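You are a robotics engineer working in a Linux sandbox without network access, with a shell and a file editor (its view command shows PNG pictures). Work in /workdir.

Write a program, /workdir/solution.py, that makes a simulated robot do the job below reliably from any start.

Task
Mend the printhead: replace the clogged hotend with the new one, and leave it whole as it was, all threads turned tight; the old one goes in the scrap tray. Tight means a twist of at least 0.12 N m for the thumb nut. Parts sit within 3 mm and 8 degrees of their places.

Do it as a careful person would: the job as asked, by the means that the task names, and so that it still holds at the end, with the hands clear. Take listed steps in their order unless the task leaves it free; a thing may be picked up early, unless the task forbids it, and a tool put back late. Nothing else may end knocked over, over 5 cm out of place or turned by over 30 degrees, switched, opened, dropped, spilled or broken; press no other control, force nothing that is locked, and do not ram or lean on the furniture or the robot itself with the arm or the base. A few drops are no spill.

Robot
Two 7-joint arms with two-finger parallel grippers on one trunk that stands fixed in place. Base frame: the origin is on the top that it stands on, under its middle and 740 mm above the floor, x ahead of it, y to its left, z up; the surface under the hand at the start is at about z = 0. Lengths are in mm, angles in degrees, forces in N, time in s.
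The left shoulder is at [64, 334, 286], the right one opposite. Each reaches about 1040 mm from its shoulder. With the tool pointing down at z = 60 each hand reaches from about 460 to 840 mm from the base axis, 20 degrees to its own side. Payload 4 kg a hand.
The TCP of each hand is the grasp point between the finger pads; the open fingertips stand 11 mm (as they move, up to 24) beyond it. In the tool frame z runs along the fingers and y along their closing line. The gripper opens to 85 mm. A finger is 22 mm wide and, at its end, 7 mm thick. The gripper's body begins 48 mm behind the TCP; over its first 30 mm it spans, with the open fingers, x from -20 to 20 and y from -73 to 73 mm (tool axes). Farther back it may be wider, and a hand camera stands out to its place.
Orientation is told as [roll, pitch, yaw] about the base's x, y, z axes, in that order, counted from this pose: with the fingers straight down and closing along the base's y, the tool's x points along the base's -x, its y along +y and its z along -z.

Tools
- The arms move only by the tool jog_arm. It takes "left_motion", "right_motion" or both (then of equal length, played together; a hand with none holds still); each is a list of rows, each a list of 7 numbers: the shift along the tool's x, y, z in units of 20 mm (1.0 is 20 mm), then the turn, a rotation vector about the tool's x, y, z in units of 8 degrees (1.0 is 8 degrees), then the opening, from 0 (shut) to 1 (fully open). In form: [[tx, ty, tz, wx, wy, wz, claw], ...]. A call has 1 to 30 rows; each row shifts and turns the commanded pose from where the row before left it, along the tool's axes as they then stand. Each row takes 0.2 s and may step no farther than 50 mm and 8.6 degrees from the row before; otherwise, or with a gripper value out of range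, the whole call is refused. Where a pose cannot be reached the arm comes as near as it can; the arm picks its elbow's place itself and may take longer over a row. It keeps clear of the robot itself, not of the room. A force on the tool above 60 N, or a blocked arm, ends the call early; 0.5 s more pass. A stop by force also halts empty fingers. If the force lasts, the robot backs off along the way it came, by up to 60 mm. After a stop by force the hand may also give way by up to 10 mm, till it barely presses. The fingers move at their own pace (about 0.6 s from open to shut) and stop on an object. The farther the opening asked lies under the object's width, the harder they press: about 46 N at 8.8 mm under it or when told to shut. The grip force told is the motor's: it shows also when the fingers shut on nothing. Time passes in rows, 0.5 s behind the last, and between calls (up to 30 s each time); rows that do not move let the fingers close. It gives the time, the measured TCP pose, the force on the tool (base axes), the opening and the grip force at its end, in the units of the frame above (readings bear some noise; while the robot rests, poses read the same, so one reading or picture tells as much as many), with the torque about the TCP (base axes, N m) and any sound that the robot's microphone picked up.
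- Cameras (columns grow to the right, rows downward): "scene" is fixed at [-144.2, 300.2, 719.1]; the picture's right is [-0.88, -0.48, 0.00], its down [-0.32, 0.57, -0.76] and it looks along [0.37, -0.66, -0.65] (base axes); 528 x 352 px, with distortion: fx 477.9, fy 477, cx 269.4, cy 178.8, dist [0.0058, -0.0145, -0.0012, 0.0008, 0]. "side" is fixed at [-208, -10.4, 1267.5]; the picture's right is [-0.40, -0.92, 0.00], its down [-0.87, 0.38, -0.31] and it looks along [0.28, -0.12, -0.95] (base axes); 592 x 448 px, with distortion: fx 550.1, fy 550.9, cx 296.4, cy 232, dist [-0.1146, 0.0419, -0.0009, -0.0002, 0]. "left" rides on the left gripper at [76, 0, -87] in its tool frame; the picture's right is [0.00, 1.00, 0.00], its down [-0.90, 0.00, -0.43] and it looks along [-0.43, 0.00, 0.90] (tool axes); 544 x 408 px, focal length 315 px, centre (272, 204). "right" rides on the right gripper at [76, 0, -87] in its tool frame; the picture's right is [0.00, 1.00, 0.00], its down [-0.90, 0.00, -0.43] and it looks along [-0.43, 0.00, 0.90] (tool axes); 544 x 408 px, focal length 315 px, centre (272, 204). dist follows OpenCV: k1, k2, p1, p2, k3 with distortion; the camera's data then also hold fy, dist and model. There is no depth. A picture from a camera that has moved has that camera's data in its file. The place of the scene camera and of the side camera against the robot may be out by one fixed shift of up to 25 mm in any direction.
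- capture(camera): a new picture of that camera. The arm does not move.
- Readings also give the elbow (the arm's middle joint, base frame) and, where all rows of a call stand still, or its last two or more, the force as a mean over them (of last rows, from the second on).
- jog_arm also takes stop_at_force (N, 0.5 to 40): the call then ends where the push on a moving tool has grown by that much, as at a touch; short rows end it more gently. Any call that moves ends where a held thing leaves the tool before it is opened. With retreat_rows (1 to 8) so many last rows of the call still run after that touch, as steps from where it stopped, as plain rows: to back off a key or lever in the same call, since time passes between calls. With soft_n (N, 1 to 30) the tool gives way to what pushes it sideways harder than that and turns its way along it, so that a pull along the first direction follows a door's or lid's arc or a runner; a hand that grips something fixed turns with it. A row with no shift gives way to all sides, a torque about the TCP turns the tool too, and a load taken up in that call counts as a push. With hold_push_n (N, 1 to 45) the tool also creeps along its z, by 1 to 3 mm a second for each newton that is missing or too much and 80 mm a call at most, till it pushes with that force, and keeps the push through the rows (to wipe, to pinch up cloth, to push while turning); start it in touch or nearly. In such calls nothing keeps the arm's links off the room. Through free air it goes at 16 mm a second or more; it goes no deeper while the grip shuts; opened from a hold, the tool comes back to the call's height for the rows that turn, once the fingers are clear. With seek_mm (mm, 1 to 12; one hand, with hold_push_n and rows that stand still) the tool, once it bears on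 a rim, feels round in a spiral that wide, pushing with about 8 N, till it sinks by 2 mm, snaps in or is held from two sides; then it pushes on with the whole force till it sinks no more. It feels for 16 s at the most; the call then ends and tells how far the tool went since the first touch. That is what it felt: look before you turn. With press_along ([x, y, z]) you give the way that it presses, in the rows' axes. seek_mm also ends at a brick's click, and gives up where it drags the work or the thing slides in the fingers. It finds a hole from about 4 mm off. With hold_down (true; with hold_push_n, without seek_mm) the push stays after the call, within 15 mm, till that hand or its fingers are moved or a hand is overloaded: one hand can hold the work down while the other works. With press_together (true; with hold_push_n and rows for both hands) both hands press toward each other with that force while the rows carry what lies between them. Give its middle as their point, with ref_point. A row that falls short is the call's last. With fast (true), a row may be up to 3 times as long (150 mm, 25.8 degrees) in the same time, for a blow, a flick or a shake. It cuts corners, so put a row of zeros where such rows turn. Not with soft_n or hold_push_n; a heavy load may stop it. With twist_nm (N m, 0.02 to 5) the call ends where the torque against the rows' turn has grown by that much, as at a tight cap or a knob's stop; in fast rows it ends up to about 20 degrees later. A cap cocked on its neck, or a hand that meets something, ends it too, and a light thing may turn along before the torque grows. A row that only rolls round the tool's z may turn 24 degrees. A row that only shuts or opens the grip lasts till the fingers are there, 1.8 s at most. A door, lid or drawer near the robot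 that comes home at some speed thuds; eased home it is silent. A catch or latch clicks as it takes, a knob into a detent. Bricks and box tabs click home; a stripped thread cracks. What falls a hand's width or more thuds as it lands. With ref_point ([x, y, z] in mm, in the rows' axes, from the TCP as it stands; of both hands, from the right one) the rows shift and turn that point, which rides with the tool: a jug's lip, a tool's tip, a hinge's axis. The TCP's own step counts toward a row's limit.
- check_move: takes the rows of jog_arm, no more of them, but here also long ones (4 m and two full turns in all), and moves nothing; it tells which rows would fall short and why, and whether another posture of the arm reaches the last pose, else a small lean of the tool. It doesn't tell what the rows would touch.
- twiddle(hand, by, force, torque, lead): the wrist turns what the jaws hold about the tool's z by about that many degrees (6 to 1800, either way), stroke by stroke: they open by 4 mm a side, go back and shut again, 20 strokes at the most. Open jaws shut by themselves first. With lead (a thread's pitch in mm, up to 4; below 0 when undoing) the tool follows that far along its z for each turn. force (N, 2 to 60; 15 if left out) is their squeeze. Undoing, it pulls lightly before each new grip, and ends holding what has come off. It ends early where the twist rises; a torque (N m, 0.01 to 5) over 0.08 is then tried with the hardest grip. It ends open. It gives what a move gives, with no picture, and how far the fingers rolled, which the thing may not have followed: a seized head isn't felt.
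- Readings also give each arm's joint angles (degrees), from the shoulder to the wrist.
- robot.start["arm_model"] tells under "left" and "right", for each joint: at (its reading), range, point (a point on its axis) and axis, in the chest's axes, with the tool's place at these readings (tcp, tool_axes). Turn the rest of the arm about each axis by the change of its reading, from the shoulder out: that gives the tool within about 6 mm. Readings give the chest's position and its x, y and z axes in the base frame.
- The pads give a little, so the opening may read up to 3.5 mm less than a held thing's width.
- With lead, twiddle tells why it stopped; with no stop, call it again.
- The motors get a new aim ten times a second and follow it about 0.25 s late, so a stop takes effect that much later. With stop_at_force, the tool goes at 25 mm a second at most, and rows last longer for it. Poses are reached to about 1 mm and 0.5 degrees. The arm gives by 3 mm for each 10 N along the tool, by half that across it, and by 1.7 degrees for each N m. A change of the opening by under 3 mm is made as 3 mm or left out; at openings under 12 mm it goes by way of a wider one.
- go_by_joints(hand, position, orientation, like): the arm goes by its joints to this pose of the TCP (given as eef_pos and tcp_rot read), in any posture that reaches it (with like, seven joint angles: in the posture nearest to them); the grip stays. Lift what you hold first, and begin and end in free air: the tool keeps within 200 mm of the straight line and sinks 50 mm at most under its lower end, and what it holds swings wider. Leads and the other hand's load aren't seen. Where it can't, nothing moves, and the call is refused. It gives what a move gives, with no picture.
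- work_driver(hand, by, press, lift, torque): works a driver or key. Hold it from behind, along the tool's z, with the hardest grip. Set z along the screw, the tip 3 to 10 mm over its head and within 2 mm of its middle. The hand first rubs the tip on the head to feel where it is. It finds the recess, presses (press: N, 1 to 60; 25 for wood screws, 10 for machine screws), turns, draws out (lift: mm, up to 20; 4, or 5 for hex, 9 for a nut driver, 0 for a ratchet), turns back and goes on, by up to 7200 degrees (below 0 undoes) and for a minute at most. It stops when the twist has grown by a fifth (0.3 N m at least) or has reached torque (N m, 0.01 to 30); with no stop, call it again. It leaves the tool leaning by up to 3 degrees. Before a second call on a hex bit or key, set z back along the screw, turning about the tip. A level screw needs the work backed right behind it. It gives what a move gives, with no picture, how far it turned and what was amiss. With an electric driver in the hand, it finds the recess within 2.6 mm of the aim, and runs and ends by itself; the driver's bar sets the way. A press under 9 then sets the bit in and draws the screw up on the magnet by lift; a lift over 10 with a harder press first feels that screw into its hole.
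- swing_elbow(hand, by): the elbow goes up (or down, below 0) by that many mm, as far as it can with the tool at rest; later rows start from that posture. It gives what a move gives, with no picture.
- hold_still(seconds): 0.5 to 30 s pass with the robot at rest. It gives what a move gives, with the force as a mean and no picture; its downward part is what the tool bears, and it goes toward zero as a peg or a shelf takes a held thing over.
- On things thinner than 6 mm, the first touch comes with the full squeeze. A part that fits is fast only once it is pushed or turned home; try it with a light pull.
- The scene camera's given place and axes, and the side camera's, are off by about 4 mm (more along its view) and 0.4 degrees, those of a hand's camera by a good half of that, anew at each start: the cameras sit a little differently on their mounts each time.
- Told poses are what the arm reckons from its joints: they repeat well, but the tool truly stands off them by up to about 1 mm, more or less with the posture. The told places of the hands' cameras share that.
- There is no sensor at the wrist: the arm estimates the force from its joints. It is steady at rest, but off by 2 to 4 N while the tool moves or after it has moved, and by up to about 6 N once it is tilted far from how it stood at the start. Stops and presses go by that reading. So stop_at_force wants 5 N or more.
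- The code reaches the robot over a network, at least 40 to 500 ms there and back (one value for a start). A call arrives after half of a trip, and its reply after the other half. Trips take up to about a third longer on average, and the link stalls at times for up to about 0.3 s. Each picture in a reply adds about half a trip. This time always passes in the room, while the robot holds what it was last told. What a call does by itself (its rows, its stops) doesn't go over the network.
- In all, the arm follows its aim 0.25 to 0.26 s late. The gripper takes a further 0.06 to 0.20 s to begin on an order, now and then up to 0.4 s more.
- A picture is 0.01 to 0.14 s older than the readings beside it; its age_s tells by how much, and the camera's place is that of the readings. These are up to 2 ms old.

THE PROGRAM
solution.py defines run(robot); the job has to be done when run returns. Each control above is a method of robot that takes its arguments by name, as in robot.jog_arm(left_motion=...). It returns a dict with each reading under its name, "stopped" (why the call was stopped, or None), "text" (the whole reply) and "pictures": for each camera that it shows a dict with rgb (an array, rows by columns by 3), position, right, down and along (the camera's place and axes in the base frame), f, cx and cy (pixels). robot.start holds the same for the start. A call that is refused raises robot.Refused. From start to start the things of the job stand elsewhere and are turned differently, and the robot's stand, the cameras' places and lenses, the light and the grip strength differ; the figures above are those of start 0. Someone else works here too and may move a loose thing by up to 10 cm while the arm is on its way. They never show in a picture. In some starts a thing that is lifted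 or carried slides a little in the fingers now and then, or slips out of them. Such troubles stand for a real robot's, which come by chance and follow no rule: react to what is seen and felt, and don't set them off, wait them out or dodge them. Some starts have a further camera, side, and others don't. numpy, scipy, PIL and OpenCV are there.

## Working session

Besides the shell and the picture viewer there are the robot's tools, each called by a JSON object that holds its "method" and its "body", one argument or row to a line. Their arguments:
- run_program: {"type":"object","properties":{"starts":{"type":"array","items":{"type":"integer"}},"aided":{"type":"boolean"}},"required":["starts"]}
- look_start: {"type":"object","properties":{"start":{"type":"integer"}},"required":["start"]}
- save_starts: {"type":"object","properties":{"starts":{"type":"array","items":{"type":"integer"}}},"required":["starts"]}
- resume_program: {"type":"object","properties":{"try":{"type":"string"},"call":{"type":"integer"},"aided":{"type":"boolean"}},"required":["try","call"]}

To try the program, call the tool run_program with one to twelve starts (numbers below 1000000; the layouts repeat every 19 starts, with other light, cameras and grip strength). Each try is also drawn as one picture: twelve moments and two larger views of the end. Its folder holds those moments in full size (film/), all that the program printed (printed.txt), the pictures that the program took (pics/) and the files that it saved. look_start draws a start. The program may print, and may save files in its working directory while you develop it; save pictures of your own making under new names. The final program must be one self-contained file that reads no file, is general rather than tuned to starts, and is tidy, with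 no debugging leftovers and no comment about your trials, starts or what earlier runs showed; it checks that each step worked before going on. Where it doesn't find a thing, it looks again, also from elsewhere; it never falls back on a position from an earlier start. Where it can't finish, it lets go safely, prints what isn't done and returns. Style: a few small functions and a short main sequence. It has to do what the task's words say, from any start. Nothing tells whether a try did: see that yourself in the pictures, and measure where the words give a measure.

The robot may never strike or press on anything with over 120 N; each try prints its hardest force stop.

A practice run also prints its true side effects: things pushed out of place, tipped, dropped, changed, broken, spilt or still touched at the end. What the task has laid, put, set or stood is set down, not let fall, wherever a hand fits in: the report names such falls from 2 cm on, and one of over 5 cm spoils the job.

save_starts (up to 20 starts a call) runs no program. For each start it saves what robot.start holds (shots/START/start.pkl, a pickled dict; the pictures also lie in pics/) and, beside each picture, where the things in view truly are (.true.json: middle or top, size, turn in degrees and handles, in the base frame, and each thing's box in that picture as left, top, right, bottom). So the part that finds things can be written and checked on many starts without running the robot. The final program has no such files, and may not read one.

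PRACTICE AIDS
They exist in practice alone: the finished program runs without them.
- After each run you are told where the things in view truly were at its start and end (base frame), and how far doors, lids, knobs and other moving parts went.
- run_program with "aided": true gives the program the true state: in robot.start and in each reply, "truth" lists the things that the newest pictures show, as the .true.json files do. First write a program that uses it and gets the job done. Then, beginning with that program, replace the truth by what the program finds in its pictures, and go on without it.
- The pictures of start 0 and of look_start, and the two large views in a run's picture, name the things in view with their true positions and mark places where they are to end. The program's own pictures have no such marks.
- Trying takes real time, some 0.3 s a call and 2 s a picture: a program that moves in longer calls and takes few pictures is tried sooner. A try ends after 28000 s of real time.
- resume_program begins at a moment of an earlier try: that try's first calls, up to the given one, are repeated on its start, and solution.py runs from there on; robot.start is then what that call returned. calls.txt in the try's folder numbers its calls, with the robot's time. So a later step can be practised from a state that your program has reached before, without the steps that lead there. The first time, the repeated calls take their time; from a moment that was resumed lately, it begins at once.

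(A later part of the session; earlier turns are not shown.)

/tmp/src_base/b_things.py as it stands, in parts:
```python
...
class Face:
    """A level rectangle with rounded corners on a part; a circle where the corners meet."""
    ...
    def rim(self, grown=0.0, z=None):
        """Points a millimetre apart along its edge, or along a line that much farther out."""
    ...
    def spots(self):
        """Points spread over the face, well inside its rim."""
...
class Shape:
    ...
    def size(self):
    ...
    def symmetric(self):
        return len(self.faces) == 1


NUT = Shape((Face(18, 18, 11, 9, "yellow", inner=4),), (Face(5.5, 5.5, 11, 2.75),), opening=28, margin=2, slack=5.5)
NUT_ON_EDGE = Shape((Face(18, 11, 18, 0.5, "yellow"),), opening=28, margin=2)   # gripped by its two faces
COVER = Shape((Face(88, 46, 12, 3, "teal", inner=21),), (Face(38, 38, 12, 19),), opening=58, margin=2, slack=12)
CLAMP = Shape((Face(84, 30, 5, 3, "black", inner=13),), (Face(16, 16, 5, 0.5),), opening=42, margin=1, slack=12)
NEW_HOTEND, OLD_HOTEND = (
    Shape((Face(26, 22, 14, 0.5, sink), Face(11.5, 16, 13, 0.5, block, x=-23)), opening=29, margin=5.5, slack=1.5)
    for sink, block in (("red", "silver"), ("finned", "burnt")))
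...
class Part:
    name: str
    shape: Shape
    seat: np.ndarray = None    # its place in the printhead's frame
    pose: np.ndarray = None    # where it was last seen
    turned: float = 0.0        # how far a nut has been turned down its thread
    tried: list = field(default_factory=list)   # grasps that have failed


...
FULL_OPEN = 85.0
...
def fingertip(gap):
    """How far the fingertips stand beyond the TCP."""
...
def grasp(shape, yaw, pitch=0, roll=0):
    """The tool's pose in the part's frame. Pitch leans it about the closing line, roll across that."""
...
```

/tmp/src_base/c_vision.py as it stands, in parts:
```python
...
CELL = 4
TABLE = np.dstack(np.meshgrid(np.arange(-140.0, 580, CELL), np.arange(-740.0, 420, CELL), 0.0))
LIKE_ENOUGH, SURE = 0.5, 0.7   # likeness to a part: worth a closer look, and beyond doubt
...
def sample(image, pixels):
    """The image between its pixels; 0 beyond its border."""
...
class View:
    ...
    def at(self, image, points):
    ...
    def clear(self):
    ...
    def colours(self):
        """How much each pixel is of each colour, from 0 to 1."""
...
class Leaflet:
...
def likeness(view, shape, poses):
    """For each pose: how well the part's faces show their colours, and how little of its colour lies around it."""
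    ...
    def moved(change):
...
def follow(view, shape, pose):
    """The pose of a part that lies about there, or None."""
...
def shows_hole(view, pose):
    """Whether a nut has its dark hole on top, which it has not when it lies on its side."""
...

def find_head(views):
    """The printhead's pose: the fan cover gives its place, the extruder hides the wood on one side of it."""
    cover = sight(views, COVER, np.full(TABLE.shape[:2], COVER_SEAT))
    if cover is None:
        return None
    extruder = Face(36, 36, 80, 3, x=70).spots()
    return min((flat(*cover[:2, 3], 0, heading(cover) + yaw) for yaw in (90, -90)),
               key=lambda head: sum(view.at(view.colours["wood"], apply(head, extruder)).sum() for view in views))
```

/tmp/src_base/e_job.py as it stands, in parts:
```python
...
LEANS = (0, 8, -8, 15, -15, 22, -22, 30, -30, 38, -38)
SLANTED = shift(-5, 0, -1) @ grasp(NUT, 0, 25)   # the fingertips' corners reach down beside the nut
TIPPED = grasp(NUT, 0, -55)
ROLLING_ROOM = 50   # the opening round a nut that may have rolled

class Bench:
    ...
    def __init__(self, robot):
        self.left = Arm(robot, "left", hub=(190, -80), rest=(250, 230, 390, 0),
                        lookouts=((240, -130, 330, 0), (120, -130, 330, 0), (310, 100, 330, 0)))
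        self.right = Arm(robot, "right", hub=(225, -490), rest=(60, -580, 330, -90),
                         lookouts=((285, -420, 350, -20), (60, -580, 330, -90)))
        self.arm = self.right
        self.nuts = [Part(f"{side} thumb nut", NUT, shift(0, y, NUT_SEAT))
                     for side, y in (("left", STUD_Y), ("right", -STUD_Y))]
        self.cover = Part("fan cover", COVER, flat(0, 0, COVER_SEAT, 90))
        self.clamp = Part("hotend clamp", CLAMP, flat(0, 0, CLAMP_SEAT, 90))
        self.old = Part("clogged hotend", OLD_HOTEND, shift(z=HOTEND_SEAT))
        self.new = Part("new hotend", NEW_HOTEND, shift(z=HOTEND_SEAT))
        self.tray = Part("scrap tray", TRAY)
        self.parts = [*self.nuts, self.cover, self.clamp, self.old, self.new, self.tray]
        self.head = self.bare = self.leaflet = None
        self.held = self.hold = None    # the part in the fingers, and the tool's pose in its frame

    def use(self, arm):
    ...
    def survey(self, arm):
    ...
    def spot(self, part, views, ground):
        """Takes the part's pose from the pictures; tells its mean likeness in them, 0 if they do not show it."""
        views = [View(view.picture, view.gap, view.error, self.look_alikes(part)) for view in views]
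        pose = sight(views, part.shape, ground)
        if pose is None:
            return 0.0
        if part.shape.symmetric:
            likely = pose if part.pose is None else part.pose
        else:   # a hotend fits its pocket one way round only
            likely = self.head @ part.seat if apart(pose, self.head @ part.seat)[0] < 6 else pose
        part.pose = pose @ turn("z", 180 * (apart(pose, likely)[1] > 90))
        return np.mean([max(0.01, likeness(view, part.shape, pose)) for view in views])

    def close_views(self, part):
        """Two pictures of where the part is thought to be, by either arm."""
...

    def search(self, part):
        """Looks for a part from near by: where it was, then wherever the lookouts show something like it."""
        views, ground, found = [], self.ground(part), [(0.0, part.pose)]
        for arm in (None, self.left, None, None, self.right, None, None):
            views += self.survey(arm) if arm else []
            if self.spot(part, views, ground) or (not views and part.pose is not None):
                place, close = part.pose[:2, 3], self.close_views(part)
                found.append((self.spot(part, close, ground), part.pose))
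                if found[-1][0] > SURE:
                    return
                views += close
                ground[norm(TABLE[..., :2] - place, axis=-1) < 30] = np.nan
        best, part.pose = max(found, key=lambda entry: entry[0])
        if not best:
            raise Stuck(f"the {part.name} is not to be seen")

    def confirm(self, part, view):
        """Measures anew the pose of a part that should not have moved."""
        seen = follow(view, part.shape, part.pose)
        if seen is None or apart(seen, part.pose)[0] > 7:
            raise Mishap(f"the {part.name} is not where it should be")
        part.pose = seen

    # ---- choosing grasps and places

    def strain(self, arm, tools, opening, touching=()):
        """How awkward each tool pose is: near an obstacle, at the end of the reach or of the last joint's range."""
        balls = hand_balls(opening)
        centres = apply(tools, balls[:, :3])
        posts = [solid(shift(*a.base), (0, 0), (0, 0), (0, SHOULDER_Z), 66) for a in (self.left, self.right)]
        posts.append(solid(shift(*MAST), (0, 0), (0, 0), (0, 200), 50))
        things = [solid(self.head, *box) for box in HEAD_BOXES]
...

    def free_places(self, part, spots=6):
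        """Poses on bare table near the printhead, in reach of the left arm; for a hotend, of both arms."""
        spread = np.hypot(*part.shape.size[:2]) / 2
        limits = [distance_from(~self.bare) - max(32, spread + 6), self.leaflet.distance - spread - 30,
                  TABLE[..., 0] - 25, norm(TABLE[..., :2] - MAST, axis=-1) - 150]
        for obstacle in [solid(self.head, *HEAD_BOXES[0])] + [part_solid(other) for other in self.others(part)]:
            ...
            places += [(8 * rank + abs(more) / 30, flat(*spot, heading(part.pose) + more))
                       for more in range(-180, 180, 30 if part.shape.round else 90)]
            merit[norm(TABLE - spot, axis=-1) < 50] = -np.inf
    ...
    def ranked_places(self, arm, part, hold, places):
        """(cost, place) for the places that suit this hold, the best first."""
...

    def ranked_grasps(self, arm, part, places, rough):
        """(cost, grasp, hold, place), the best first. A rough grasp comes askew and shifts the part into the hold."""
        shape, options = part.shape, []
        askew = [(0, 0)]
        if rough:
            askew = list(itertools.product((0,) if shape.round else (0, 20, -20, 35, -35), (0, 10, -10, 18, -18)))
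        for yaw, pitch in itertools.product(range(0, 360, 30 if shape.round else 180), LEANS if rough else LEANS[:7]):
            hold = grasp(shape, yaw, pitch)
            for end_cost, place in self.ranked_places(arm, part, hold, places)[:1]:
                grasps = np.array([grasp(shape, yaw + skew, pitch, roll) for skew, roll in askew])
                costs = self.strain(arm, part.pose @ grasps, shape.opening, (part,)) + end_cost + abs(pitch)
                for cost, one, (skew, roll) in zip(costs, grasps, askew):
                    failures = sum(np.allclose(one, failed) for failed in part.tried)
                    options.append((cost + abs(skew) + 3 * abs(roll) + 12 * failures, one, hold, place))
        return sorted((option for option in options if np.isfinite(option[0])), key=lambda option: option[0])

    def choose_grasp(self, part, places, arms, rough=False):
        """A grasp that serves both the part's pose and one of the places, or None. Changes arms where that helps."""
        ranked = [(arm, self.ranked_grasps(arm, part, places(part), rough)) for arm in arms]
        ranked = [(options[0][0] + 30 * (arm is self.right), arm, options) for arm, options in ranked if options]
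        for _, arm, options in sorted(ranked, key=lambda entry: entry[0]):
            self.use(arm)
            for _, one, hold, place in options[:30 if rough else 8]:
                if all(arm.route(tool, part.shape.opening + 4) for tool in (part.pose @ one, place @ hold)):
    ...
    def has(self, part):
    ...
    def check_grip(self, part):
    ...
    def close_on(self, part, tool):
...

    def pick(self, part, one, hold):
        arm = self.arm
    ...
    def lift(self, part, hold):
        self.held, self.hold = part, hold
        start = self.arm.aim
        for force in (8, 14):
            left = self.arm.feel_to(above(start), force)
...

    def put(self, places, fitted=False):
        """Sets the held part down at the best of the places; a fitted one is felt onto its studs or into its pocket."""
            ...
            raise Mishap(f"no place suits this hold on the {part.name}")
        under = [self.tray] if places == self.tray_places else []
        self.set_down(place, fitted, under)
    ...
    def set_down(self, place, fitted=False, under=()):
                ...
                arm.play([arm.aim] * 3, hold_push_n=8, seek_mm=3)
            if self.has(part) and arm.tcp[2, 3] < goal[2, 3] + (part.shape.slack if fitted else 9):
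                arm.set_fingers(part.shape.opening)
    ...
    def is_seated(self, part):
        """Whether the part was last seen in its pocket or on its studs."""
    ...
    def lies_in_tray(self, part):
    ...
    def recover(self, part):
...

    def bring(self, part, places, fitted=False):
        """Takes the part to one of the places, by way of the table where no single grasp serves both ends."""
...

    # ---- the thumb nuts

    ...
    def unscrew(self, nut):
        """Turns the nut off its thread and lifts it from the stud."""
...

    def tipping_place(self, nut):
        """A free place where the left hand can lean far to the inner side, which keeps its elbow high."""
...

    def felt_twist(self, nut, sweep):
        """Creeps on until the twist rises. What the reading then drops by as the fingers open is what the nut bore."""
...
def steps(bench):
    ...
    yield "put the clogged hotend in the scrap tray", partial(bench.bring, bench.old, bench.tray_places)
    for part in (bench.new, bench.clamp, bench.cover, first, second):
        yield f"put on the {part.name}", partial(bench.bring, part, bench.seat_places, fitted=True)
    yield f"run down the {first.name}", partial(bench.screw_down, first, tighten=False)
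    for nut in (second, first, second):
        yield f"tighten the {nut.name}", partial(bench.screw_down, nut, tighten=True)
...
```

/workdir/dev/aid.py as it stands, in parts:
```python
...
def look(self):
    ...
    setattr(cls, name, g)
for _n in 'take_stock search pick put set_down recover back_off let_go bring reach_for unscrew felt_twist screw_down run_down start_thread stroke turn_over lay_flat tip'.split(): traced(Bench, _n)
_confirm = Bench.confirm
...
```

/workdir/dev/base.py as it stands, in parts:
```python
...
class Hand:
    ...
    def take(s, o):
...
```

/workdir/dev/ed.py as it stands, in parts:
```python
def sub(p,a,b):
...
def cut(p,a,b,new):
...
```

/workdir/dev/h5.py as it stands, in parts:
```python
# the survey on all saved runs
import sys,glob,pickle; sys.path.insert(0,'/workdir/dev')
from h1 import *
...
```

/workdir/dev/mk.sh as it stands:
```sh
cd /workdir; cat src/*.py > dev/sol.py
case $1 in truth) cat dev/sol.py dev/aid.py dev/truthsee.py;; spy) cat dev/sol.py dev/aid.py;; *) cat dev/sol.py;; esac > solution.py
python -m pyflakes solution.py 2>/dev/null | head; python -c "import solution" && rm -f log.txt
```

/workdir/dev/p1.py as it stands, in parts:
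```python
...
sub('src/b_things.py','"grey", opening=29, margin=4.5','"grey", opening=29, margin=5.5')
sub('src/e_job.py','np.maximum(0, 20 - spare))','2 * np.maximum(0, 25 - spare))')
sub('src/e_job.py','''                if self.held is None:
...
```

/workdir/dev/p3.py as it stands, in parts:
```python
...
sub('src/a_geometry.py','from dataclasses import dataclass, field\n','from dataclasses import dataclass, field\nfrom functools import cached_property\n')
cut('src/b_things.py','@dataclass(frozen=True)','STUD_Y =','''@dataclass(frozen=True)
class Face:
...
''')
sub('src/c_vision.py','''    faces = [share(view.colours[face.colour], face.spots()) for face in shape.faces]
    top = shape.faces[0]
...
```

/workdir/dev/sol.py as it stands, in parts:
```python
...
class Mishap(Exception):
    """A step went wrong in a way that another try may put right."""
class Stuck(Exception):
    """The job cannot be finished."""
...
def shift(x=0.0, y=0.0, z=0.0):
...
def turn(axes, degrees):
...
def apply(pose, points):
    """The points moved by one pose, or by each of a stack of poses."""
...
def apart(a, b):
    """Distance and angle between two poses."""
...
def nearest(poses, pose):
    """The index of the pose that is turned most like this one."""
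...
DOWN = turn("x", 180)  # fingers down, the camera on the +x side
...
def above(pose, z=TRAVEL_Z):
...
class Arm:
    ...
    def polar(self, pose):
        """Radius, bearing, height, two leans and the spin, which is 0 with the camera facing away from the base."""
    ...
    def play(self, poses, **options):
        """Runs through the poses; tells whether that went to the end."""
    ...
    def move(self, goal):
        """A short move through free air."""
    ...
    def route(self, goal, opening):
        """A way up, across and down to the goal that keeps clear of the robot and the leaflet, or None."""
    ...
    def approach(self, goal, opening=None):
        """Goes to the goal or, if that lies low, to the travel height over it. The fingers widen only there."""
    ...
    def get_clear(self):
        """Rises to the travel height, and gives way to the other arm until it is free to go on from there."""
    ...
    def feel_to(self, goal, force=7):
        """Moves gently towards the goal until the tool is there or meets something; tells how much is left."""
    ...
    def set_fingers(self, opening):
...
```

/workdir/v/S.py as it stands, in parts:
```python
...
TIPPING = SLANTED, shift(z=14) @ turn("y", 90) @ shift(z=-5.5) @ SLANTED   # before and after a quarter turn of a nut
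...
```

```bash
cd /workdir && python -c "
import cv2,numpy as np
ims=[cv2.imread(f'runs/023_start140/pics/{n}_left.png') for n in (654,660,667,703)]
cv2.imwrite('v/a.png',np.vstack([np.hstack(ims[:2]),np.hstack(ims[2:])]))"; sed -n 636,690p runs/023_start140/calls.txt | cut -c1-200
```

```text
636 1039.2 s check_move
637 1039.5 s check_move
638 1039.8 s check_move
639 1040.2 s check_move
640 1040.5 s check_move
641 1040.9 s check_move
642 1044.1 s jog_arm
643 1045.1 s jog_arm
644 1046.1 s jog_arm
645 1046.4 s capture
646 1047.8 s jog_arm
647 1052.2 s jog_arm
648 1054.3 s jog_arm
649 1055.4 s jog_arm
650 1056.6 s jog_arm
651 1057.6 s jog_arm
652 1058.8 s jog_arm
653 1060.3 s jog_arm
654 1062.0 s jog_arm
655 1063.0 s jog_arm
656 1064.0 s jog_arm
657 1064.4 s check_move
658 1064.8 s check_move
659 1065.1 s check_move
660 1070.5 s jog_arm
661 1072.0 s jog_arm
662 1073.1 s jog_arm
663 1073.3 s capture
664 1073.8 s check_move
665 1074.1 s check_move
666 1077.1 s jog_arm
667 1078.1 s jog_arm
668 1079.2 s jog_arm
669 1079.5 s capture
670 1080.9 s check_move
671 1081.2 s check_move
672 1081.5 s check_move
673 1081.9 s check_move
674 1082.2 s check_move
675 1082.6 s check_move
676 1082.9 s check_move
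677 1086.7 s jog_arm
678 1087.8 s jog_arm
679 1088.8 s jog_arm
680 1089.1 s capture
681 1090.5 s jog_arm
682 1094.9 s jog_arm
683 1097.0 s jog_arm
684 1098.0 s jog_arm
685 1099.2 s jog_arm
686 1100.4 s jog_arm
687 1101.5 s jog_arm
688 1103.0 s jog_arm
689 1104.7 s jog_arm
690 1105.7 s jog_arm
```

View /workdir/v/a.png

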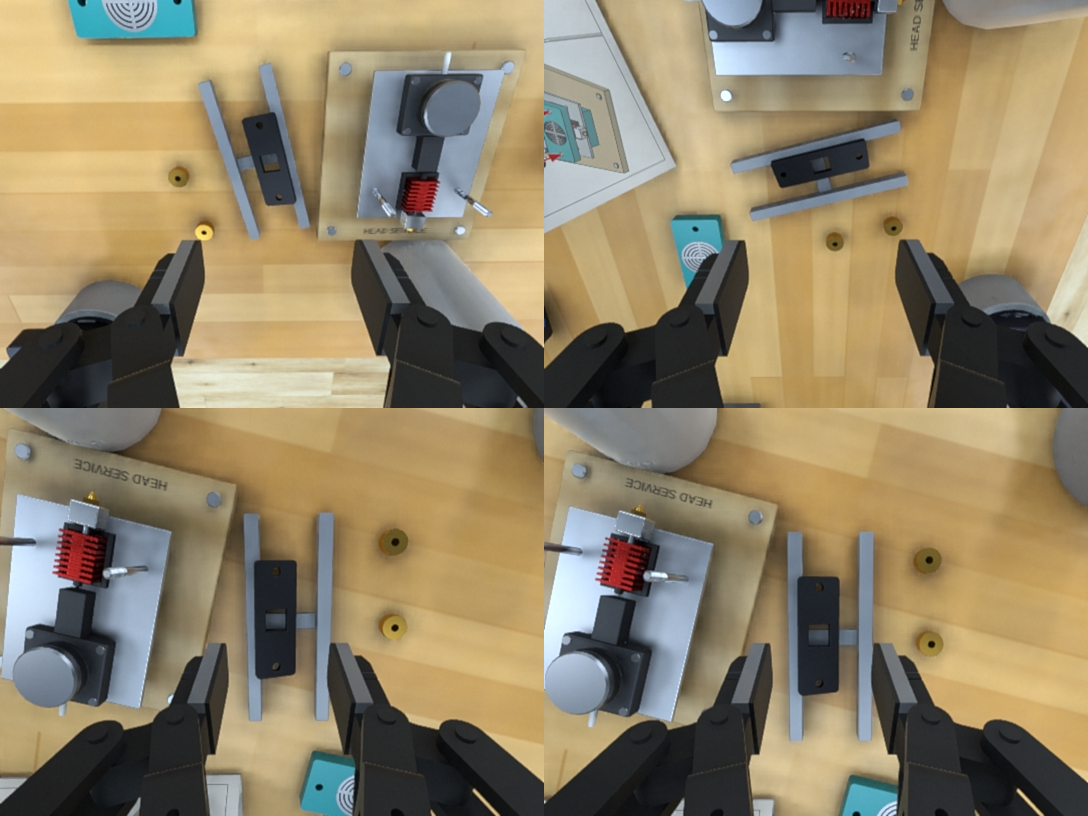

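```bash
cd /workdir && for s in 109 120 121 122 123 124 126 129; do echo "== $s"; grep -n 'DROP' runs/022_start$s/log.txt | tail -1 | cut -c1-100; n=$(grep -n 'DROP' runs/022_start$s/log.txt | tail -1 | cut -d: -f1); tail -n +$n runs/022_start$s/log.txt | grep -E 'spot|confirm|< (pick|search|bring|put) !!' | sed -E 's/\| .*//; s/ head .*//; s/ +/ /g' | head -9 | cut -c1-140; tail -n +$n runs/022_start$s/log.txt | grep ' pic ' | sed -n 2p | cut -c1-260; done
```

```text
== 109
859:1031.1 DROP fan cover (142.3 -212.9 125.4 y-100.8 t22)
1031.1 < put !! the fan cover is not in the fingers 
1033.1 spot fan cover 0.0 (141.2 -218.3 99.6 y79.2 t0) 0 
1045.1 spot fan cover 1.0 (132.9 -170.1 0.0 y158.3 t0) 2 
1051.5 confirm fan cover (133.1 -170.1 0.0 y158.4 t0) moved 0.2 like 1.00 
1082.3 confirm fan cover (168.7 -299.9 55.0 y90.4 t0) moved 0.7 like 0.95 err [0.1 1.3 0. ] 0.4
1086.5 confirm left thumb nut (236.1 -212.0 0.0 y0.0 t0) moved 0.7 like 1.00 err [-0.7 -0.6 0. ] 0.0
1097.9 < pick !! the fingers met something beside the left thumb nut 
1099.1 spot left thumb nut 0.0 (236.1 -212.0 0.0 y0.0 t0) 0 
1109.9 spot left thumb nut 0.97 (236.0 -211.8 0.0 y0.0 t0) 2 err [-0.9 -0.5 0. ] 0.0
1045.1    pic 40 
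== 120
478: 665.6 DROP new hotend (250.0 -30.6 126.1 y-127.2 t0)
 665.6 < put !! the new hotend is not in the fingers 
 667.8 spot new hotend 0.0 (250.1 -30.6 95.7 y52.8 t0) 0 
 681.4 spot new hotend 0.72 (289.7 24.8 0.0 y-116.7 t0) 2 err [-10.1 10.6 0. ] 71.3
 686.6 confirm FAILED new hotend (289.7 24.8 0.0 y-116.7 t0) seen (285.3 31.0 0.0 y-120.9 t0) like 0.78
 686.6 < pick !! the new hotend is not where it should be 
 688.1 spot new hotend 0.0 (289.7 24.8 0.0 y-116.7 t0) 0 
 700.5 spot new hotend 0.71 (289.2 23.4 0.0 y-116.4 t0) 2 err [-9.8 12.1 0. ] 71.6
 705.7 confirm FAILED new hotend (289.2 23.4 0.0 y-116.4 t0) seen (285.5 31.2 0.0 y-121.2 t0) like 0.69
 705.7 < pick !! the new hotend is not where it should be 
 681.4    pic 28 new[293, 35, 11]/82/90 clamp[116, 86, 3]/-90/0 cover[36, -142, 6]/-90/0 nut[172, 21, 6]/82/0 nut[228, 24, 6]/112/0 clo[218, -249, 11]/65/0 tray[219, -249, 11]/-115/0
== 121
524: 806.0 DROP hotend clamp (185.7 -277.5 125.7 y-88.9 t22)
 806.0 < put !! the hotend clamp is not in the fingers 
 808.9 spot hotend clamp 0.0 (185.8 -284.7 97.6 y91.1 t0) 0 
 826.1 spot hotend clamp 0.87 (173.0 -290.6 50.0 y19.2 t0) 2 err [-1. -0. 0.] 0.2
 836.6 confirm hotend clamp (172.1 -290.9 50.0 y19.3 t0) moved 0.9 like 0.65 err [-0.1 -0. 0. ] 0.3
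 844.4 < pick !! the fingers met something beside the hotend clamp 
 845.6 spot hotend clamp 0.0 (172.1 -290.9 50.0 y19.3 t0) 0 
 859.9 spot hotend clamp 0.88 (172.7 -290.3 50.0 y19.4 t0) 2 err [-0.8 -0.4 0. ] 0.4
 870.2 confirm hotend clamp (171.7 -291.1 50.0 y19.2 t0) moved 1.2 like 0.58 err [0.3 0. 0. ] 0.2
 877.9 < pick !! the fingers met something beside the hotend clamp 
 826.1    pic 17 new[66, -590, 7]/110/0 clamp[172, -291, 53]/-161/0 cover[208, -60, 6]/-90/0 nut[57, -118, 6]/-90/0 nut[124, -109, 6]/-30/0 clo[158, -300, 43]/-90/0 tray[220, -494, 11]/82/0
== 122
362: 438.0 DROP clogged hotend (173.8 -119.6 125.8 y-11.5 t0)
 438.0 < put !! the clogged hotend is not in the fingers 
 439.9 spot clogged hotend 0.0 (173.5 -119.5 95.8 y-11.5 t0) 0 
 449.0 spot clogged hotend 0.7 (99.5 71.7 0.0 y175.4 t0) 2 err [-79.5 166.5 -38. ] -3.6
 463.9 spot clogged hotend 0.47 (99.5 71.7 0.0 y175.4 t0) 5 err [-79.5 166.5 -38. ] -3.6
 476.3 spot clogged hotend 0.43 (176.0 -98.1 36.0 y-7.0 t0) 2 err [ 0.1 -1.9 -2. ] -6.0
 476.3 spot clogged hotend 0.52 (175.5 -97.8 36.0 y-6.9 t0) 7 err [-0.5 -1.6 -2. ] -5.9
 489.0 spot clogged hotend 0.53 (147.7 70.3 0.0 y3.2 t0) 2 err [-31.2 166. -38. ] 4.2
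 489.0 spot clogged hotend 0.21 (135.7 67.8 0.0 y3.9 t0) 9 err [-43.2 163.3 -38. ] 4.9
 504.2 spot clogged hotend 0.0 (135.7 67.8 0.0 y3.9 t0) 2 err [-43.2 163.3 -38. ] 4.9
 449.0    pic 19 new[105, -229, 7]/66/0 clamp[352, 314, 3]/-90/0 cover[284, 215, 6]/-90/0 nut[232, -219, 6]/83/0 nut[77, -134, 6]/81/0 clo[164, -96, 47]/-91/3 tray[224, -346, 11]/-111/0
== 123
407: 534.0 DROP new hotend (86.7 -125.1 126.1 y-121.0 t0)
 534.0 < put !! the new hotend is not in the fingers 
 536.1 spot new hotend 0.0 (86.3 -125.4 95.9 y59.0 t0) 0 
 549.1 spot new hotend 0.97 (86.9 -126.5 0.0 y56.9 t0) 2 err [-0.2 -0.4 0. ] 0.9
 553.9 confirm new hotend (86.0 -126.2 0.0 y56.0 t0) moved 1.0 like 1.00 err [-0.5 0.5 0. ] -0.0
 580.3 confirm new hotend (169.3 -50.0 36.0 y-0.8 t0) moved 0.7 like 1.00 err [0.3 0. 0. ] -0.8
 586.0 confirm hotend clamp (316.7 147.8 0.0 y89.9 t0) moved 0.2 like 0.97 err [ 0.2 -0.3 0. ] -0.1
 613.0 confirm hotend clamp (170.0 -49.5 50.0 y89.6 t0) moved 0.2 like 0.89 err [ 0.5 -0. 0. ] -0.4
 617.3 confirm fan cover (227.6 59.0 0.0 y89.6 t0) moved 2.3 like 0.94 err [ -3. -1.4 -12. ] -0.4
 628.5 < pick !! the fingers met something beside the fan cover 
 549.1    pic 25 new[80, -136, 7]/-34/0 clamp[317, 148, 3]/-90/0 cover[229, 56, 18]/-90/0 nut[256, -171, 6]/172/0 nut[320, -46, 6]/112/0 clo[191, -261, 11]/71/0 tray[189, -259, 11]/-63/0
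== 124
726: 846.9 DROP fan cover (283.3 151.4 123.3 y-111.2 t0)
 846.9 < put !! the fan cover is not in the fingers 
 848.8 spot fan cover 0.0 (283.1 151.2 100.4 y68.8 t0) 0 
 860.0 spot fan cover 1.0 (283.4 148.8 0.0 y64.6 t0) 2 err [ 0.4 -0.5 0. ] -0.4
 864.6 confirm fan cover (283.8 149.5 0.0 y64.8 t0) moved 0.8 like 1.00 err [-0.4 -0.4 0. ] -0.2
 890.0 confirm fan cover (169.9 -98.8 55.0 y89.8 t0) moved 1.0 like 0.93 err [-0.2 -0.1 -0. ] -0.2
 895.1 confirm FAILED left thumb nut (144.1 20.6 0.0 y-0.1 t0) seen None like -0.12
 895.1 < pick !! the left thumb nut is not where it should be 
 896.0 spot left thumb nut 0.0 (144.1 20.6 0.0 y-0.1 t0) 0 
 903.9 spot left thumb nut 1.0 (128.9 32.7 0.0 y0.0 t0) 2 err [-0.3 0.2 0. ] 0.0
 860.0    pic 54 new[158, -100, 43]/-90/0 clamp[170, -101, 53]/-90/0 cover[284, 149, 6]/-115/180 nut[129, 33, 6]/94/0 nut[319, -100, 6]/111/0 clo[245, -268, 11]/-31/0
== 126
602: 729.3 DROP clogged hotend (190.9 -324.6 125.2 y-164.2 t19)
 729.3 < put !! the clogged hotend is not in the fingers 
 731.4 spot clogged hotend 0.0 (185.1 -325.6 93.1 y15.4 t3) 0 
 743.8 spot clogged hotend 0.66 (191.6 -208.4 0.0 y158.5 t0) 2 err [ 93.9 20.5 -36. ] 75.5
 761.5 spot clogged hotend 0.48 (186.3 -214.3 0.0 y175.4 t0) 5 err [ 87.4 25. -36. ] -87.6
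 776.9 spot clogged hotend 0.41 (175.9 -214.3 0.0 y178.3 t0) 2 err [ 86.1 35.4 -36. ] -84.7
 776.9 spot clogged hotend 0.49 (244.5 -197.1 0.0 y44.1 t0) 7 err [111.6 -30.7 -36. ] -38.9
 793.7 spot clogged hotend 0.0 (244.5 -197.1 0.0 y44.1 t0) 2 err [111.6 -30.7 -36. ] -38.9
 793.7 spot clogged hotend 0.26 (174.2 -214.7 0.0 y4.4 t0) 9 err [ 85.6 36.9 -36. ] -78.6
 810.9 spot clogged hotend 0.0 (174.2 -214.7 0.0 y4.4 t0) 2 err [ 85.6 36.9 -36. ] -78.6
 743.8    pic 19 new[141, -564, 7]/17/0 cover[148, -85, 6]/-90/0 nut[320, -277, 6]/-5/0 nut[295, -247, 6]/-69/0 clo[199, -316, 51]/-7/159 tray[266, -465, 11]/-47/0
== 129
415: 542.7 DROP new hotend (36.6 -174.4 125.3 y-74.8 t11)
 542.7 < put !! the new hotend is not in the fingers 
 544.9 spot new hotend 0.0 (37.0 -177.4 94.0 y-75.0 t4) 0 
 563.0 spot new hotend 1.0 (6.6 -105.7 0.0 y121.3 t0) 2 err [-24.5 1.2 0. ] 0.3
 569.2 confirm new hotend (6.5 -105.5 0.0 y121.5 t0) moved 0.2 like 1.00 err [-24.7 1.2 0. ] 0.5
 607.5 confirm new hotend (120.9 -49.3 36.0 y-0.5 t0) moved 0.9 like 1.00 err [-23.9 -0.7 0. ] -0.5
 613.7 confirm hotend clamp (216.9 123.3 0.0 y90.3 t0) moved 0.2 like 0.97 err [-1.3 -0.1 0. ] 0.3
 641.6 confirm hotend clamp (120.3 -49.4 50.0 y89.8 t0) moved 0.7 like 0.80 err [-1.6 0.3 0. ] -0.2
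 646.6 confirm FAILED fan cover (164.0 29.8 0.0 y95.7 t0) seen (163.4 37.1 0.0 y95.0 t0) like 0.80
 646.6 < pick !! the fan cover is not where it should be 
 563.0    pic 22 new[12, -117, 7]/-149/180 clamp[217, 122, 3]/-90/0 cover[165, 30, 26]/-82/154 nut[138, 78, 6]/-87/0 nut[185, -169, 6]/82/0 clo[176, -288, 11]/-79/0 tray[176, -289, 11]/-79/0
```

```bash
cd /workdir && python dev/f7.py 022_start126:18:199,-316,50:70 022_start126:19:199,-316,50:70 022_start122:18:164,-96,47:70 022_start122:19:164,-96,47:70 022_start120:27:293,35,11:50 022_start120:28:293,35,11:50 022_start120:29:293,35,11:50 022_start109:41:236,-212,6:90; grep -h -A12 '"parts rest"' shots/0/*side*.true.json | tr -d ' \n' | cut -c1-400; ls shots/0; head -c 600 runs/023_start140/pics/025_left.json
```

```text
pics
start.pkl
{"position": [315.1, -130.0, 417.1], "right": [-0.0015, -1.0, 0.0009], "down": [-0.9025, 0.0017, 0.4308], "along": [-0.4308, -0.0001, -0.9025], "f": 314.6, "cx": 272.0, "cy": 204.0, "age_s": 0.03}grep: shots/0/*side*.true.json: No such file or directory
```

View /workdir/v/a.png

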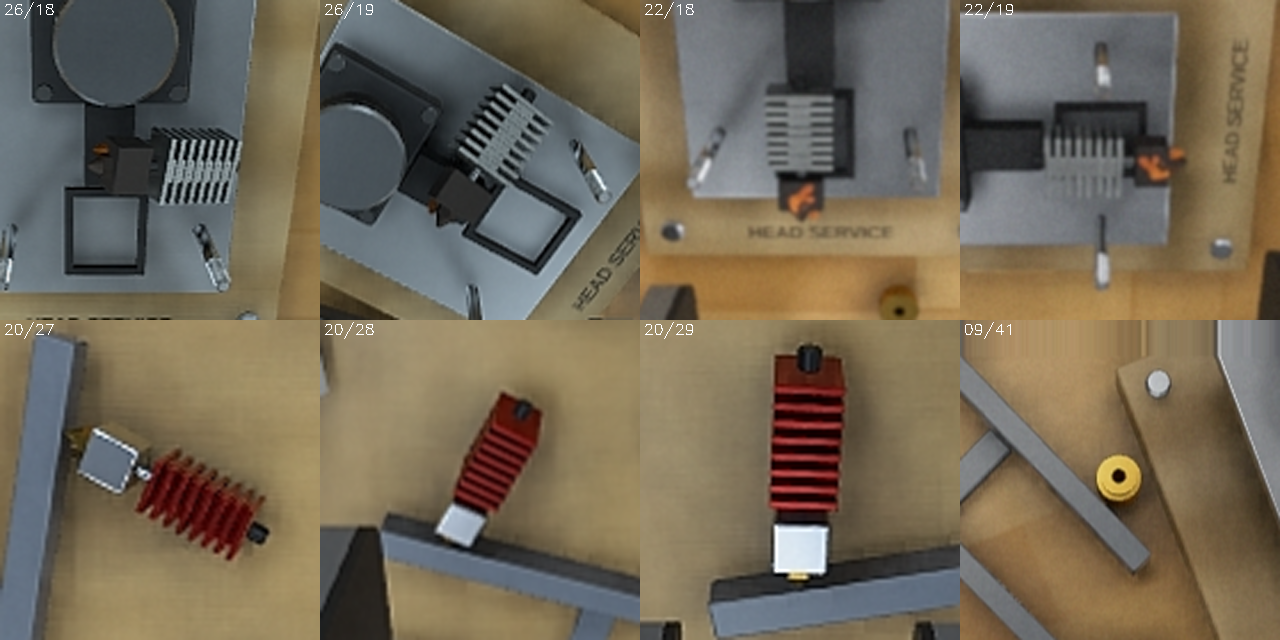

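```bash
cd /workdir && cat > /tmp/e1.py <<'EOF'
import sys; sys.path.insert(0,'/workdir/dev')
from ed import sub, cut
J='src/e_job.py'
sub('src/b_things.py', "tried: list = field(default_factory=list)   # grasps that have failed", "tried: list = field(default_factory=list)   # grasps that have failed where it lies now")
sub('src/b_things.py', "NUT_ON_EDGE = Shape((Face(18, 11, 18, 0.5, \"yellow\"),), opening=28, margin=2)   # gripped by its two faces\n", "")
sub('src/b_things.py', """        return len(self.faces) == 1

""", """        return len(self.faces) == 1

    @property
    def on_edge(self):
        \"\"\"The same part standing on a long side, so that the fingers close on its two faces.\"\"\"
        length, width, height = self.size
        return Shape((Face(length, height, width, 0.5),), opening=self.opening, margin=self.margin)

""")
sub('src/c_vision.py', '''def find_head(views):''', '''def shows_grille(view, pose):
    """Whether the fan cover has its bright grille on top, and not the dark blades."""
    middle = view.at(view.rgb.mean(axis=2), apply(pose, Face(34, 34, COVER.size[2], 17).spots()))
    around_it = view.at(view.rgb[..., 1].copy(), apply(pose, COVER.faces[0].spots()))
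    return np.median(middle) > 0.45 * np.median(around_it)


def find_head(views):''')

cut(J, "SLANTED = ", "ROLLING_ROOM", '''TIPPING = {   # the tool's poses in which a part is gripped and let go to tip it: a nut onto its edge, the cover right over
    NUT: (shift(-5, 0, -1) @ grasp(NUT, 0, 25), grasp(NUT, 0, -55)),
    COVER: (shift(28) @ grasp(COVER, 0, 38), shift(44) @ turn("y", -103) @ shift(44 + 28, 0, -12) @ grasp(COVER, 0, 38))}
''')
sub(J, "        self.held = self.hold = None    # the part in the fingers, and the tool's pose in its frame\n",
       "        self.held = self.hold = None    # the part in the fingers, and the tool's pose in its frame\n"
       "        self.leeway = 0.0               # how much lower than that the part may hang\n")
cut(J, "    def search(self, part):", "    # ---- choosing grasps", '''    def search(self, part):
        """Looks for a part from near by: where it was, then wherever the lookouts show something like it."""
        views, ground, before, found = [], self.ground(part), part.pose, [(0.0, part.pose)]
        for arm in (None, self.left, None, None, self.right, None, None):
            views += self.survey(arm) if arm else []
            if self.spot(part, views, ground) or (not views and part.pose is not None):
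                place, close = part.pose[:2, 3], self.close_views(part)
                distance = norm(TABLE[..., :2] - place, axis=-1)
                found.append((self.spot(part, close, np.where(distance < 120, ground, np.nan)), part.pose))
                if found[-1][0] > SURE:
                    break
                views += close
                ground[distance < 30] = np.nan
        best, part.pose = max(found, key=lambda entry: entry[0])
        if not best:
            raise Stuck(f"the {part.name} is not to be seen")
        if before is not None and apart(before, part.pose)[0] > 15:
            part.tried.clear()

    def confirm(self, part, view, strict=True):
        """Measures anew the pose of a part that should not have moved."""
        seen = follow(view, part.shape, part.pose)
        if strict and (seen is None or apart(seen, part.pose)[0] > 7):
            raise Mishap(f"the {part.name} is not where it should be")
        part.pose = part.pose if seen is None else seen

''')
sub(J, '''        return np.mean([max(0.01, likeness(view, part.shape, pose)) for view in views])
''', '''        on_clutter = pose[2, 3] < 1 and not sample(self.bare.astype(np.float32), (pose[:2, 3] - TABLE[0, 0, :2]) / CELL)
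        doubt = 2 if on_clutter and part is self.old else 1   # a grey bar with its shadow looks much the same
        return np.mean([max(0.01, likeness(view, part.shape, pose)) for view in views]) / doubt
''')
cut(J, "    def ranked_grasps(", "    def choose_grasp(", '''    def ranked_grasps(self, arm, part, places, rough):
        """(cost, grasp, hold, place), the best first. A rough grasp comes askew and shifts the part into the hold."""
        shape, options, askew, offsets = part.shape, [], [(0, 0)], [0]
        if rough:
            askew = list(itertools.product((0,) if shape.round else (0, 20, -20, 35, -35), (0, 10, -10, 18, -18)))
            offsets += [26, -26] * (shape.size[0] > 80)
        for x, yaw, pitch in itertools.product(offsets, range(0, 360, 30 if shape.round else 180), LEANS[:None if rough else 7]):
            hold = shift(x) @ grasp(shape, yaw, pitch)
            for end_cost, place in self.ranked_places(arm, part, hold, places)[:1]:
                grasps = np.array([shift(x) @ grasp(shape, yaw + skew, pitch, roll) for skew, roll in askew])
                costs = self.strain(arm, part.pose @ grasps, shape.opening, (part,)) + self.like_failed(part, grasps)
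                costs += end_cost + abs(pitch) + abs(x) / 2 + np.abs(askew) @ (1, 3)
                options += [(cost, one, hold, place) for cost, one in zip(costs, grasps) if np.isfinite(cost)]
        return sorted(options, key=lambda option: option[0])

    @staticmethod
    def like_failed(part, grasps):
        """For each grasp: how near the fingertips and the hand come to where they were in the grasps that failed."""
        points = np.array([(0, part.shape.opening / 2, 20), (0, -part.shape.opening / 2, 20), (0, 0, -120)])
        failed = apply(np.reshape(part.tried, (-1, 4, 4)), points).reshape(-1, 3)
        return np.maximum(0, 25 - norm(apply(grasps, points)[:, :, None] - failed, axis=-1)).sum(axis=(1, 2))

''')
cut(J, "    def pick(self, part, one, hold):", "        start = self.arm.aim\n        for force in (8, 14)", '''    def grope_for(self, part, tool):
        """Comes down until the fingertips meet whatever the part lies on, and shuts them just over that."""
        if self.arm.feel_to(shift(z=-10) @ tool) > 40:
            raise Mishap(f"the fingers met something over the {part.name}")
        self.arm.play([shift(z=2) @ self.arm.tcp])
        self.arm.set_fingers(0)

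    def pick(self, part, one, hold, groping):
        arm = self.arm
        arm.approach(part.pose @ one, part.shape.opening)
        view = arm.look()
        part.tried.append(one)
        self.confirm(part, view, strict=not groping)
        goal = part.pose @ one
        arm.move(above(goal))
        (self.grope_for if groping else self.close_on)(part, goal)
        by_faces = abs(arm.gap - part.shape.size[2]) < 2
        if by_faces or (part.shape is NUT and self.has(part) and not shows_hole(view, part.pose)):
            (self.lay_flat if part.shape is NUT else self.push_over)(part)
            raise Mishap(f"the {part.name} lay on its side")
        self.check_grip(part)
        across, _, along = (inv(goal) @ arm.tcp)[:3, 3] * (not groping)
        self.lift(part, hold @ shift(across, 0, along), leeway=25 if groping else 9)
        part.tried.clear()

    def lift(self, part, hold, leeway=9):
        self.held, self.hold, self.leeway = part, hold, leeway
''')
cut(J, "    def put(self, places, fitted=False):", "        under = [self.tray] if", '''    def best_place(self, places):
        """The best of the places for the held part."""
        arm, part = self.arm, self.held
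        for _, place in self.ranked_places(arm, part, self.hold, places)[:16]:
            if arm.route(place @ self.hold, part.shape.opening):
                return place
        raise Mishap(f"no place suits this hold on the {part.name}")

    def put(self, places, fitted=False):
        """Sets the held part down at the best of the places; a fitted one is felt onto its studs or into its pocket."""
        arm, part, place = self.arm, self.held, self.best_place(places(self.held))
''')
sub(J, "(part.shape.slack if fitted else 9)", "(part.shape.slack if fitted else self.leeway)")
cut(J, "    def bring(self, part, places, fitted=False):", "    # ---- the thumb nuts", '''    def take(self, part, places, fitted):
        """Picks the part up; tells whether that hold serves one of the places, and not just a free one on the table."""
        both, loose = (self.left, self.right), not self.is_seated(part)
        if part.shape is NUT and not loose:
            self.unscrew(part)
            return True
        groping = loose and len(part.tried) > 0
        direct = None if groping else self.choose_grasp(part, places, both[:1] if fitted else both)
        choice = direct or self.choose_grasp(part, self.free_places, both, rough=loose)
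        if part.pose[2, 3] < 12 and (choice is None or len(part.tried) > 2):
            self.drag_out(part)
            raise Mishap(f"the {part.name} lay where the fingers could not get beside it")
        if choice is None:
            raise Mishap(f"the {part.name} is out of reach")
        self.pick(part, *choice, groping)
        return direct is not None or places == self.free_places

    def bring(self, part, places, fitted=False):
        """Takes the part to one of the places, by way of the table where no single grasp serves both ends."""
        troubled = False
        for attempt in range(14):
            try:
                if troubled:
                    self.recover(part)
                    troubled = False
                    if places == self.free_places and part.pose[2, 3] < 1:
                        return
                    if places == self.tray_places and attempt > 2 and self.lies_in_tray(part):
                        return
                if self.take(part, places, fitted):
                    return self.put(places, fitted)
                self.put(self.free_places)
            except Mishap as why:
                print(f"trying again: {why}")
                troubled = True
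        raise Stuck(f"the {part.name} could not be brought to its place")

    def fit_cover(self):
        for _ in range(3):
            self.bring(self.cover, self.seat_places, fitted=True)
            if shows_grille(self.arm.look(), self.cover.pose):
                return
            print("trying again: the fan cover is upside down")
            with suppress(Mishap):
                self.turn_over(self.cover)
            self.recover(self.cover)
        raise Stuck("the fan cover is upside down")

    # ---- righting parts that have fallen

    def drag_out(self, part):
        """Presses the shut fingers on the part and slides it along the way that shows most bare wood."""
        views, options = self.close_views(part), []
        body, far = apply(part.pose, part.shape.faces[0].rim(z=0)), 60 + 0.8 * part.shape.size[0]
        for yaw, lean in itertools.product(range(0, 360, 15), LEANS[:5]):
            start = part.pose @ turn("z", yaw) @ shift(z=part.shape.size[2]) @ grasp(NUT, 0, lean)
            for way in np.outer((far, -far), (part.pose @ turn("z", yaw))[:3, 0]):
                swept = body + np.linspace(0, way, 20)[:, None]
                wood = np.mean([view.at(view.colours["wood"], swept).sum() / view.at(view.clear, swept).sum() for view in views])
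                tools = np.array([shift(*step) @ start for step in np.linspace(0, way, 6)])
                options.append((self.strain(self.arm, tools, 0, (part,)).max() + abs(lean) - 200 * wood, tools))
        for cost, tools in sorted(options, key=lambda option: option[0])[:12]:
            if np.isfinite(cost) and all(self.arm.route(tool, 0) for tool in tools[[0, -1]]):
                self.arm.approach(tools[0], 0)
                self.arm.feel_to(shift(z=-10) @ tools[0])
                touching = shift(z=self.arm.tcp[2, 3] - tools[0, 2, 3])
                self.arm.play(self.arm.steps(touching @ tools, stride=5), hold_push_n=7)
                self.arm.aim = self.arm.tcp
                self.arm.get_clear()
                return part.tried.clear()

    def push_over(self, part):
        """Takes the gripped part, which stands on its edge, to a free place and topples it with one finger."""
        shape, places = part.shape.on_edge, self.free_places(part)
        self.lift(Part(part.name, shape, pose=part.pose), grasp(shape, 0), leeway=25)
        part.pose = self.best_place(places)
        self.set_down(part.pose)
        self.arm.set_fingers(FULL_OPEN)
        beside = part.pose @ shift(0, FULL_OPEN / 2 - 15, shape.size[2] - 6 + fingertip(FULL_OPEN)) @ DOWN
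        self.arm.move(above(beside))
        self.arm.feel_to(beside)
        self.arm.feel_to(beside @ shift(y=-15 - shape.size[2] / 2))

    def tipping_place(self, part):
        """A free place where the left hand can lean far to the inner side, which keeps its elbow high."""
        places, (slanted, tipped) = [], TIPPING[part.shape]
        for cost, place in self.free_places(part, spots=20, turns=30):
            askew = abs(self.left.polar(place @ DOWN)[5] - 90)
            if askew < 50:
                strain = self.strain(self.left, place @ slanted[None], ROLLING_ROOM, (part,))[0]
                places.append((cost / 4 + 10 * strain + askew / 2, place))
        for _, place in self.ranked_places(self.left, part, tipped, places)[:16]:
            if self.arm is self.right or self.left.route(place @ tipped, part.shape.opening):
                return place
        raise Mishap(f"no room to turn the {part.name} over")

    def tip(self, part, place, hold):
        """Grips the part, which may have rolled a little, and lets it go with the hand leaning far over."""
        self.use(self.left)
        self.left.approach(place @ hold, max(ROLLING_ROOM, part.shape.opening))
        self.close_on(part, place @ hold)
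        self.check_grip(part)
        self.lift(part, TIPPING[part.shape][1])
        self.set_down(place)

    def lay_flat(self, nut):
        """Takes the gripped nut, which stands on its edge, to where there is room and tips it onto a face."""
        place = self.tipping_place(nut)
        part, yaw = (nut, 0) if self.has(nut) else (Part(nut.name, NUT.on_edge, pose=nut.pose), 90)
        holds = [grasp(part.shape, yaw + more) for more in (0, 180)]
        self.lift(part, holds[nearest(place @ holds, self.arm.aim)])
        self.set_down(place)
        nut.pose = place
        self.tip(nut, place, grasp(NUT, 0))

    def turn_over(self, part):
        """Tips a part that lies upside down. A nut ends on its edge; laying it flat from there brings it upright."""
        place = self.tipping_place(part)
        self.bring(part, lambda _: [(0, place @ turn("z", yaw)) for yaw in range(0, 360, 30 if part.shape.round else 180)])
        self.tip(part, place, TIPPING[part.shape][0])

''')
cut(J, "    def tipping_place(self, nut):", "    def felt_twist(", "")
sub(J, "def free_places(self, part, spots=6):", "def free_places(self, part, spots=6, turns=90):")
sub(J, "range(-180, 180, 30 if part.shape.round else 90)]", "range(-180, 180, 30 if part.shape.round else turns)]")
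sub(J, '''    for part in (bench.new, bench.clamp, bench.cover, first, second):
        yield f"put on the {part.name}", partial(bench.bring, part, bench.seat_places, fitted=True)
''', '''    for part in (bench.new, bench.clamp, bench.cover, first, second):
        fit = partial(bench.bring, part, bench.seat_places, fitted=True)
        yield f"put on the {part.name}", bench.fit_cover if part is bench.cover else fit
''')
sub('dev/aid.py', "turn_over lay_flat tip'", "turn_over lay_flat tip drag_out push_over grope_for fit_cover'")
sub('dev/aid.py', "def confirm(self, part, view):\n    before = part.pose\n    try: _confirm(self, part, view)", "def confirm(self, part, view, strict=True):\n    before = part.pose\n    try: _confirm(self, part, view, strict)")
EOF
python /tmp/e1.py && sh dev/mk.sh truth && for i in 0 4; do timeout 280 python dev/fake.py $i 2>&1 | tail -4 | cut -c1-200; done; cat dev/fake.py | head -60
```

```text
trying again: the left thumb nut lay on its side
trying again: the left thumb nut lay on its side
Stopped: the left thumb nut could not be brought to its place. Not done: put on the left thumb nut; put on the right thumb nut; run down the left thumb nut; tighten the right thumb nut; tighten the le
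sim 3311.7999999997237 cpu 63.630781412124634
trying again: the left thumb nut lay on its side
trying again: the left thumb nut lay on its side
Stopped: the left thumb nut could not be brought to its place. Not done: put on the left thumb nut; put on the right thumb nut; run down the left thumb nut; tighten the right thumb nut; tighten the le
sim 3345.3999999997136 cpu 62.430617332458496
"""Kinematic stand-in: catches Python errors before a long run."""
import sys, os, json, glob, pickle, time; os.chdir('/workdir/v'); sys.path.insert(0,'/workdir')
import solution as S, numpy as np
from solution import *
lay=int(sys.argv[1]); s0=pickle.load(open(f'/workdir/shots/{lay}/start.pkl','rb'))
T={}; S.STATE['lay']=lay
for f in glob.glob(f'/workdir/shots/{lay}/pics/*.true.json'):
    for t in json.load(open(f))['things']: T[t['name']]=t
class Fake:
    class Refused(Exception): pass
    start=s0; t=0; n=0
    def __init__(s):
        s.p={h:shift(*s0[h+'_eef_pos'])@turn('y',180) for h in ('left','right')}; s.gap={'left':85,'right':85}
        c=T['fan cover']['centre']; H=shift(c[0],c[1]); tp=lambda sh:true_poses([T[NAMES[sh]]],sh)[0][0]
        s.o=[[NUT,H@shift(0,34,67)],[NUT,H@shift(0,-34,67)],[COVER,H@flat(0,0,55,90)],[CLAMP,H@flat(0,0,50,90)],[OLD_HOTEND,H@shift(z=36)],[NEW_HOTEND,tp(NEW_HOTEND)],[TRAY,tp(TRAY) if 'scrap tray' in T else flat(230,-290,0,-90)]]; s.held=None
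    def truth(s):
        out=[]
        for sh,p in s.o:
            hot=sh in (NEW_HOTEND,OLD_HOTEND); q=p@shift(-12*hot)
            out.append(dict(name=NAMES[sh],centre=list(q[:3,3]),foot_top_z=[q[2,3],0],yaw=heading(p)-90*hot,tilt=0))
        return out
    def reply(s):
        o=dict(stopped=None,time_s=s.t,truth=s.truth(),text='every row is in reach')
        for h in s.p: o.update({h+'_eef_pos':list(s.p[h][:3,3].round(1)),h+'_tcp_rot':list(Rotation.from_matrix((s.p[h]@turn('y',180))[:3,:3]).as_euler('xyz',degrees=True).round(2)),h+'_finger_gap':s.gap[h],h+'_grip_force':0,h+'_force':[0,0,0],h+'_ft_torque':[0,0,.2*(s.held is not None)*(s.t%3>1)],h+'_joint angles':[0]*7})
        return o
    def jog_arm(s,**k):
        h='left' if 'left_motion' in k else 'right'; s.t+=.9; stop=None
        for r in k[h+'_motion']:
            assert norm(r[:3])*20<=50 and (norm(r[3:6])*8<=8.6 or (norm(r[:5])==0 and abs(r[5])*8<=24)),r
            M=shift(*np.array(r[:3])*20); M[:3,:3]=Rotation.from_rotvec(np.array(r[3:6])*8,degrees=True).as_matrix(); s.t+=.2
            if s.held and s.held[0][0] is NUT and 'stop_at_force' in k and (s.p[h]@M)[2,3]>s.p[h][2,3] and s.held[0][1][2,3]>60 and s.n%9<7 and k['stop_at_force']<8 or s.held and s.held[0][0] is NUT and k.get('stop_at_force')==7 and abs(r[2]*20+3.5)<.2: s.n+=1; stop='force'; break
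            s.p[h]=s.p[h]@M
            if r[6]==0 and not s.held:
                o=min(s.o,key=lambda o:norm((o[1]@shift(z=o[0].margin)-s.p[h]@shift(z=22))[:3,3])); s.held=(o,inv(s.p[h])@o[1]); s.gap[h]=o[0].size[1]
            elif r[6]>0: s.held=None; s.gap[h]=r[6]*85
            if s.held: s.held[0][1]=s.p[h]@s.held[1]
        return dict(s.reply(),stopped=stop)
    def check_move(s,**k):
        r=np.array(list(k.values())[0]); s.t+=.4
        if len(r)>30 or norm(r[:,3:6],axis=1).sum()*8>720: raise s.Refused('long')
        return s.reply()
    def go_by_joints(s,hand,position,orientation,like): s.p[hand]=shift(*position)@turn('xyz',orientation)@turn('y',180); return s.reply()
    def capture(s,camera):
        c=s.p[camera]@CAMERA; rgb=np.zeros((408,544,3),np.uint8); rgb[:]=200,160,100
        return dict(truth=s.truth(),pictures={camera:dict(rgb=rgb,position=c[:3,3],right=c[:3,0],down=c[:3,1],along=c[:3,2],f=314.6,cx=272,cy=204)})
t=time.time(); f=Fake(); S.run(f); print('sim',f.t,'cpu',time.time()-t)
```

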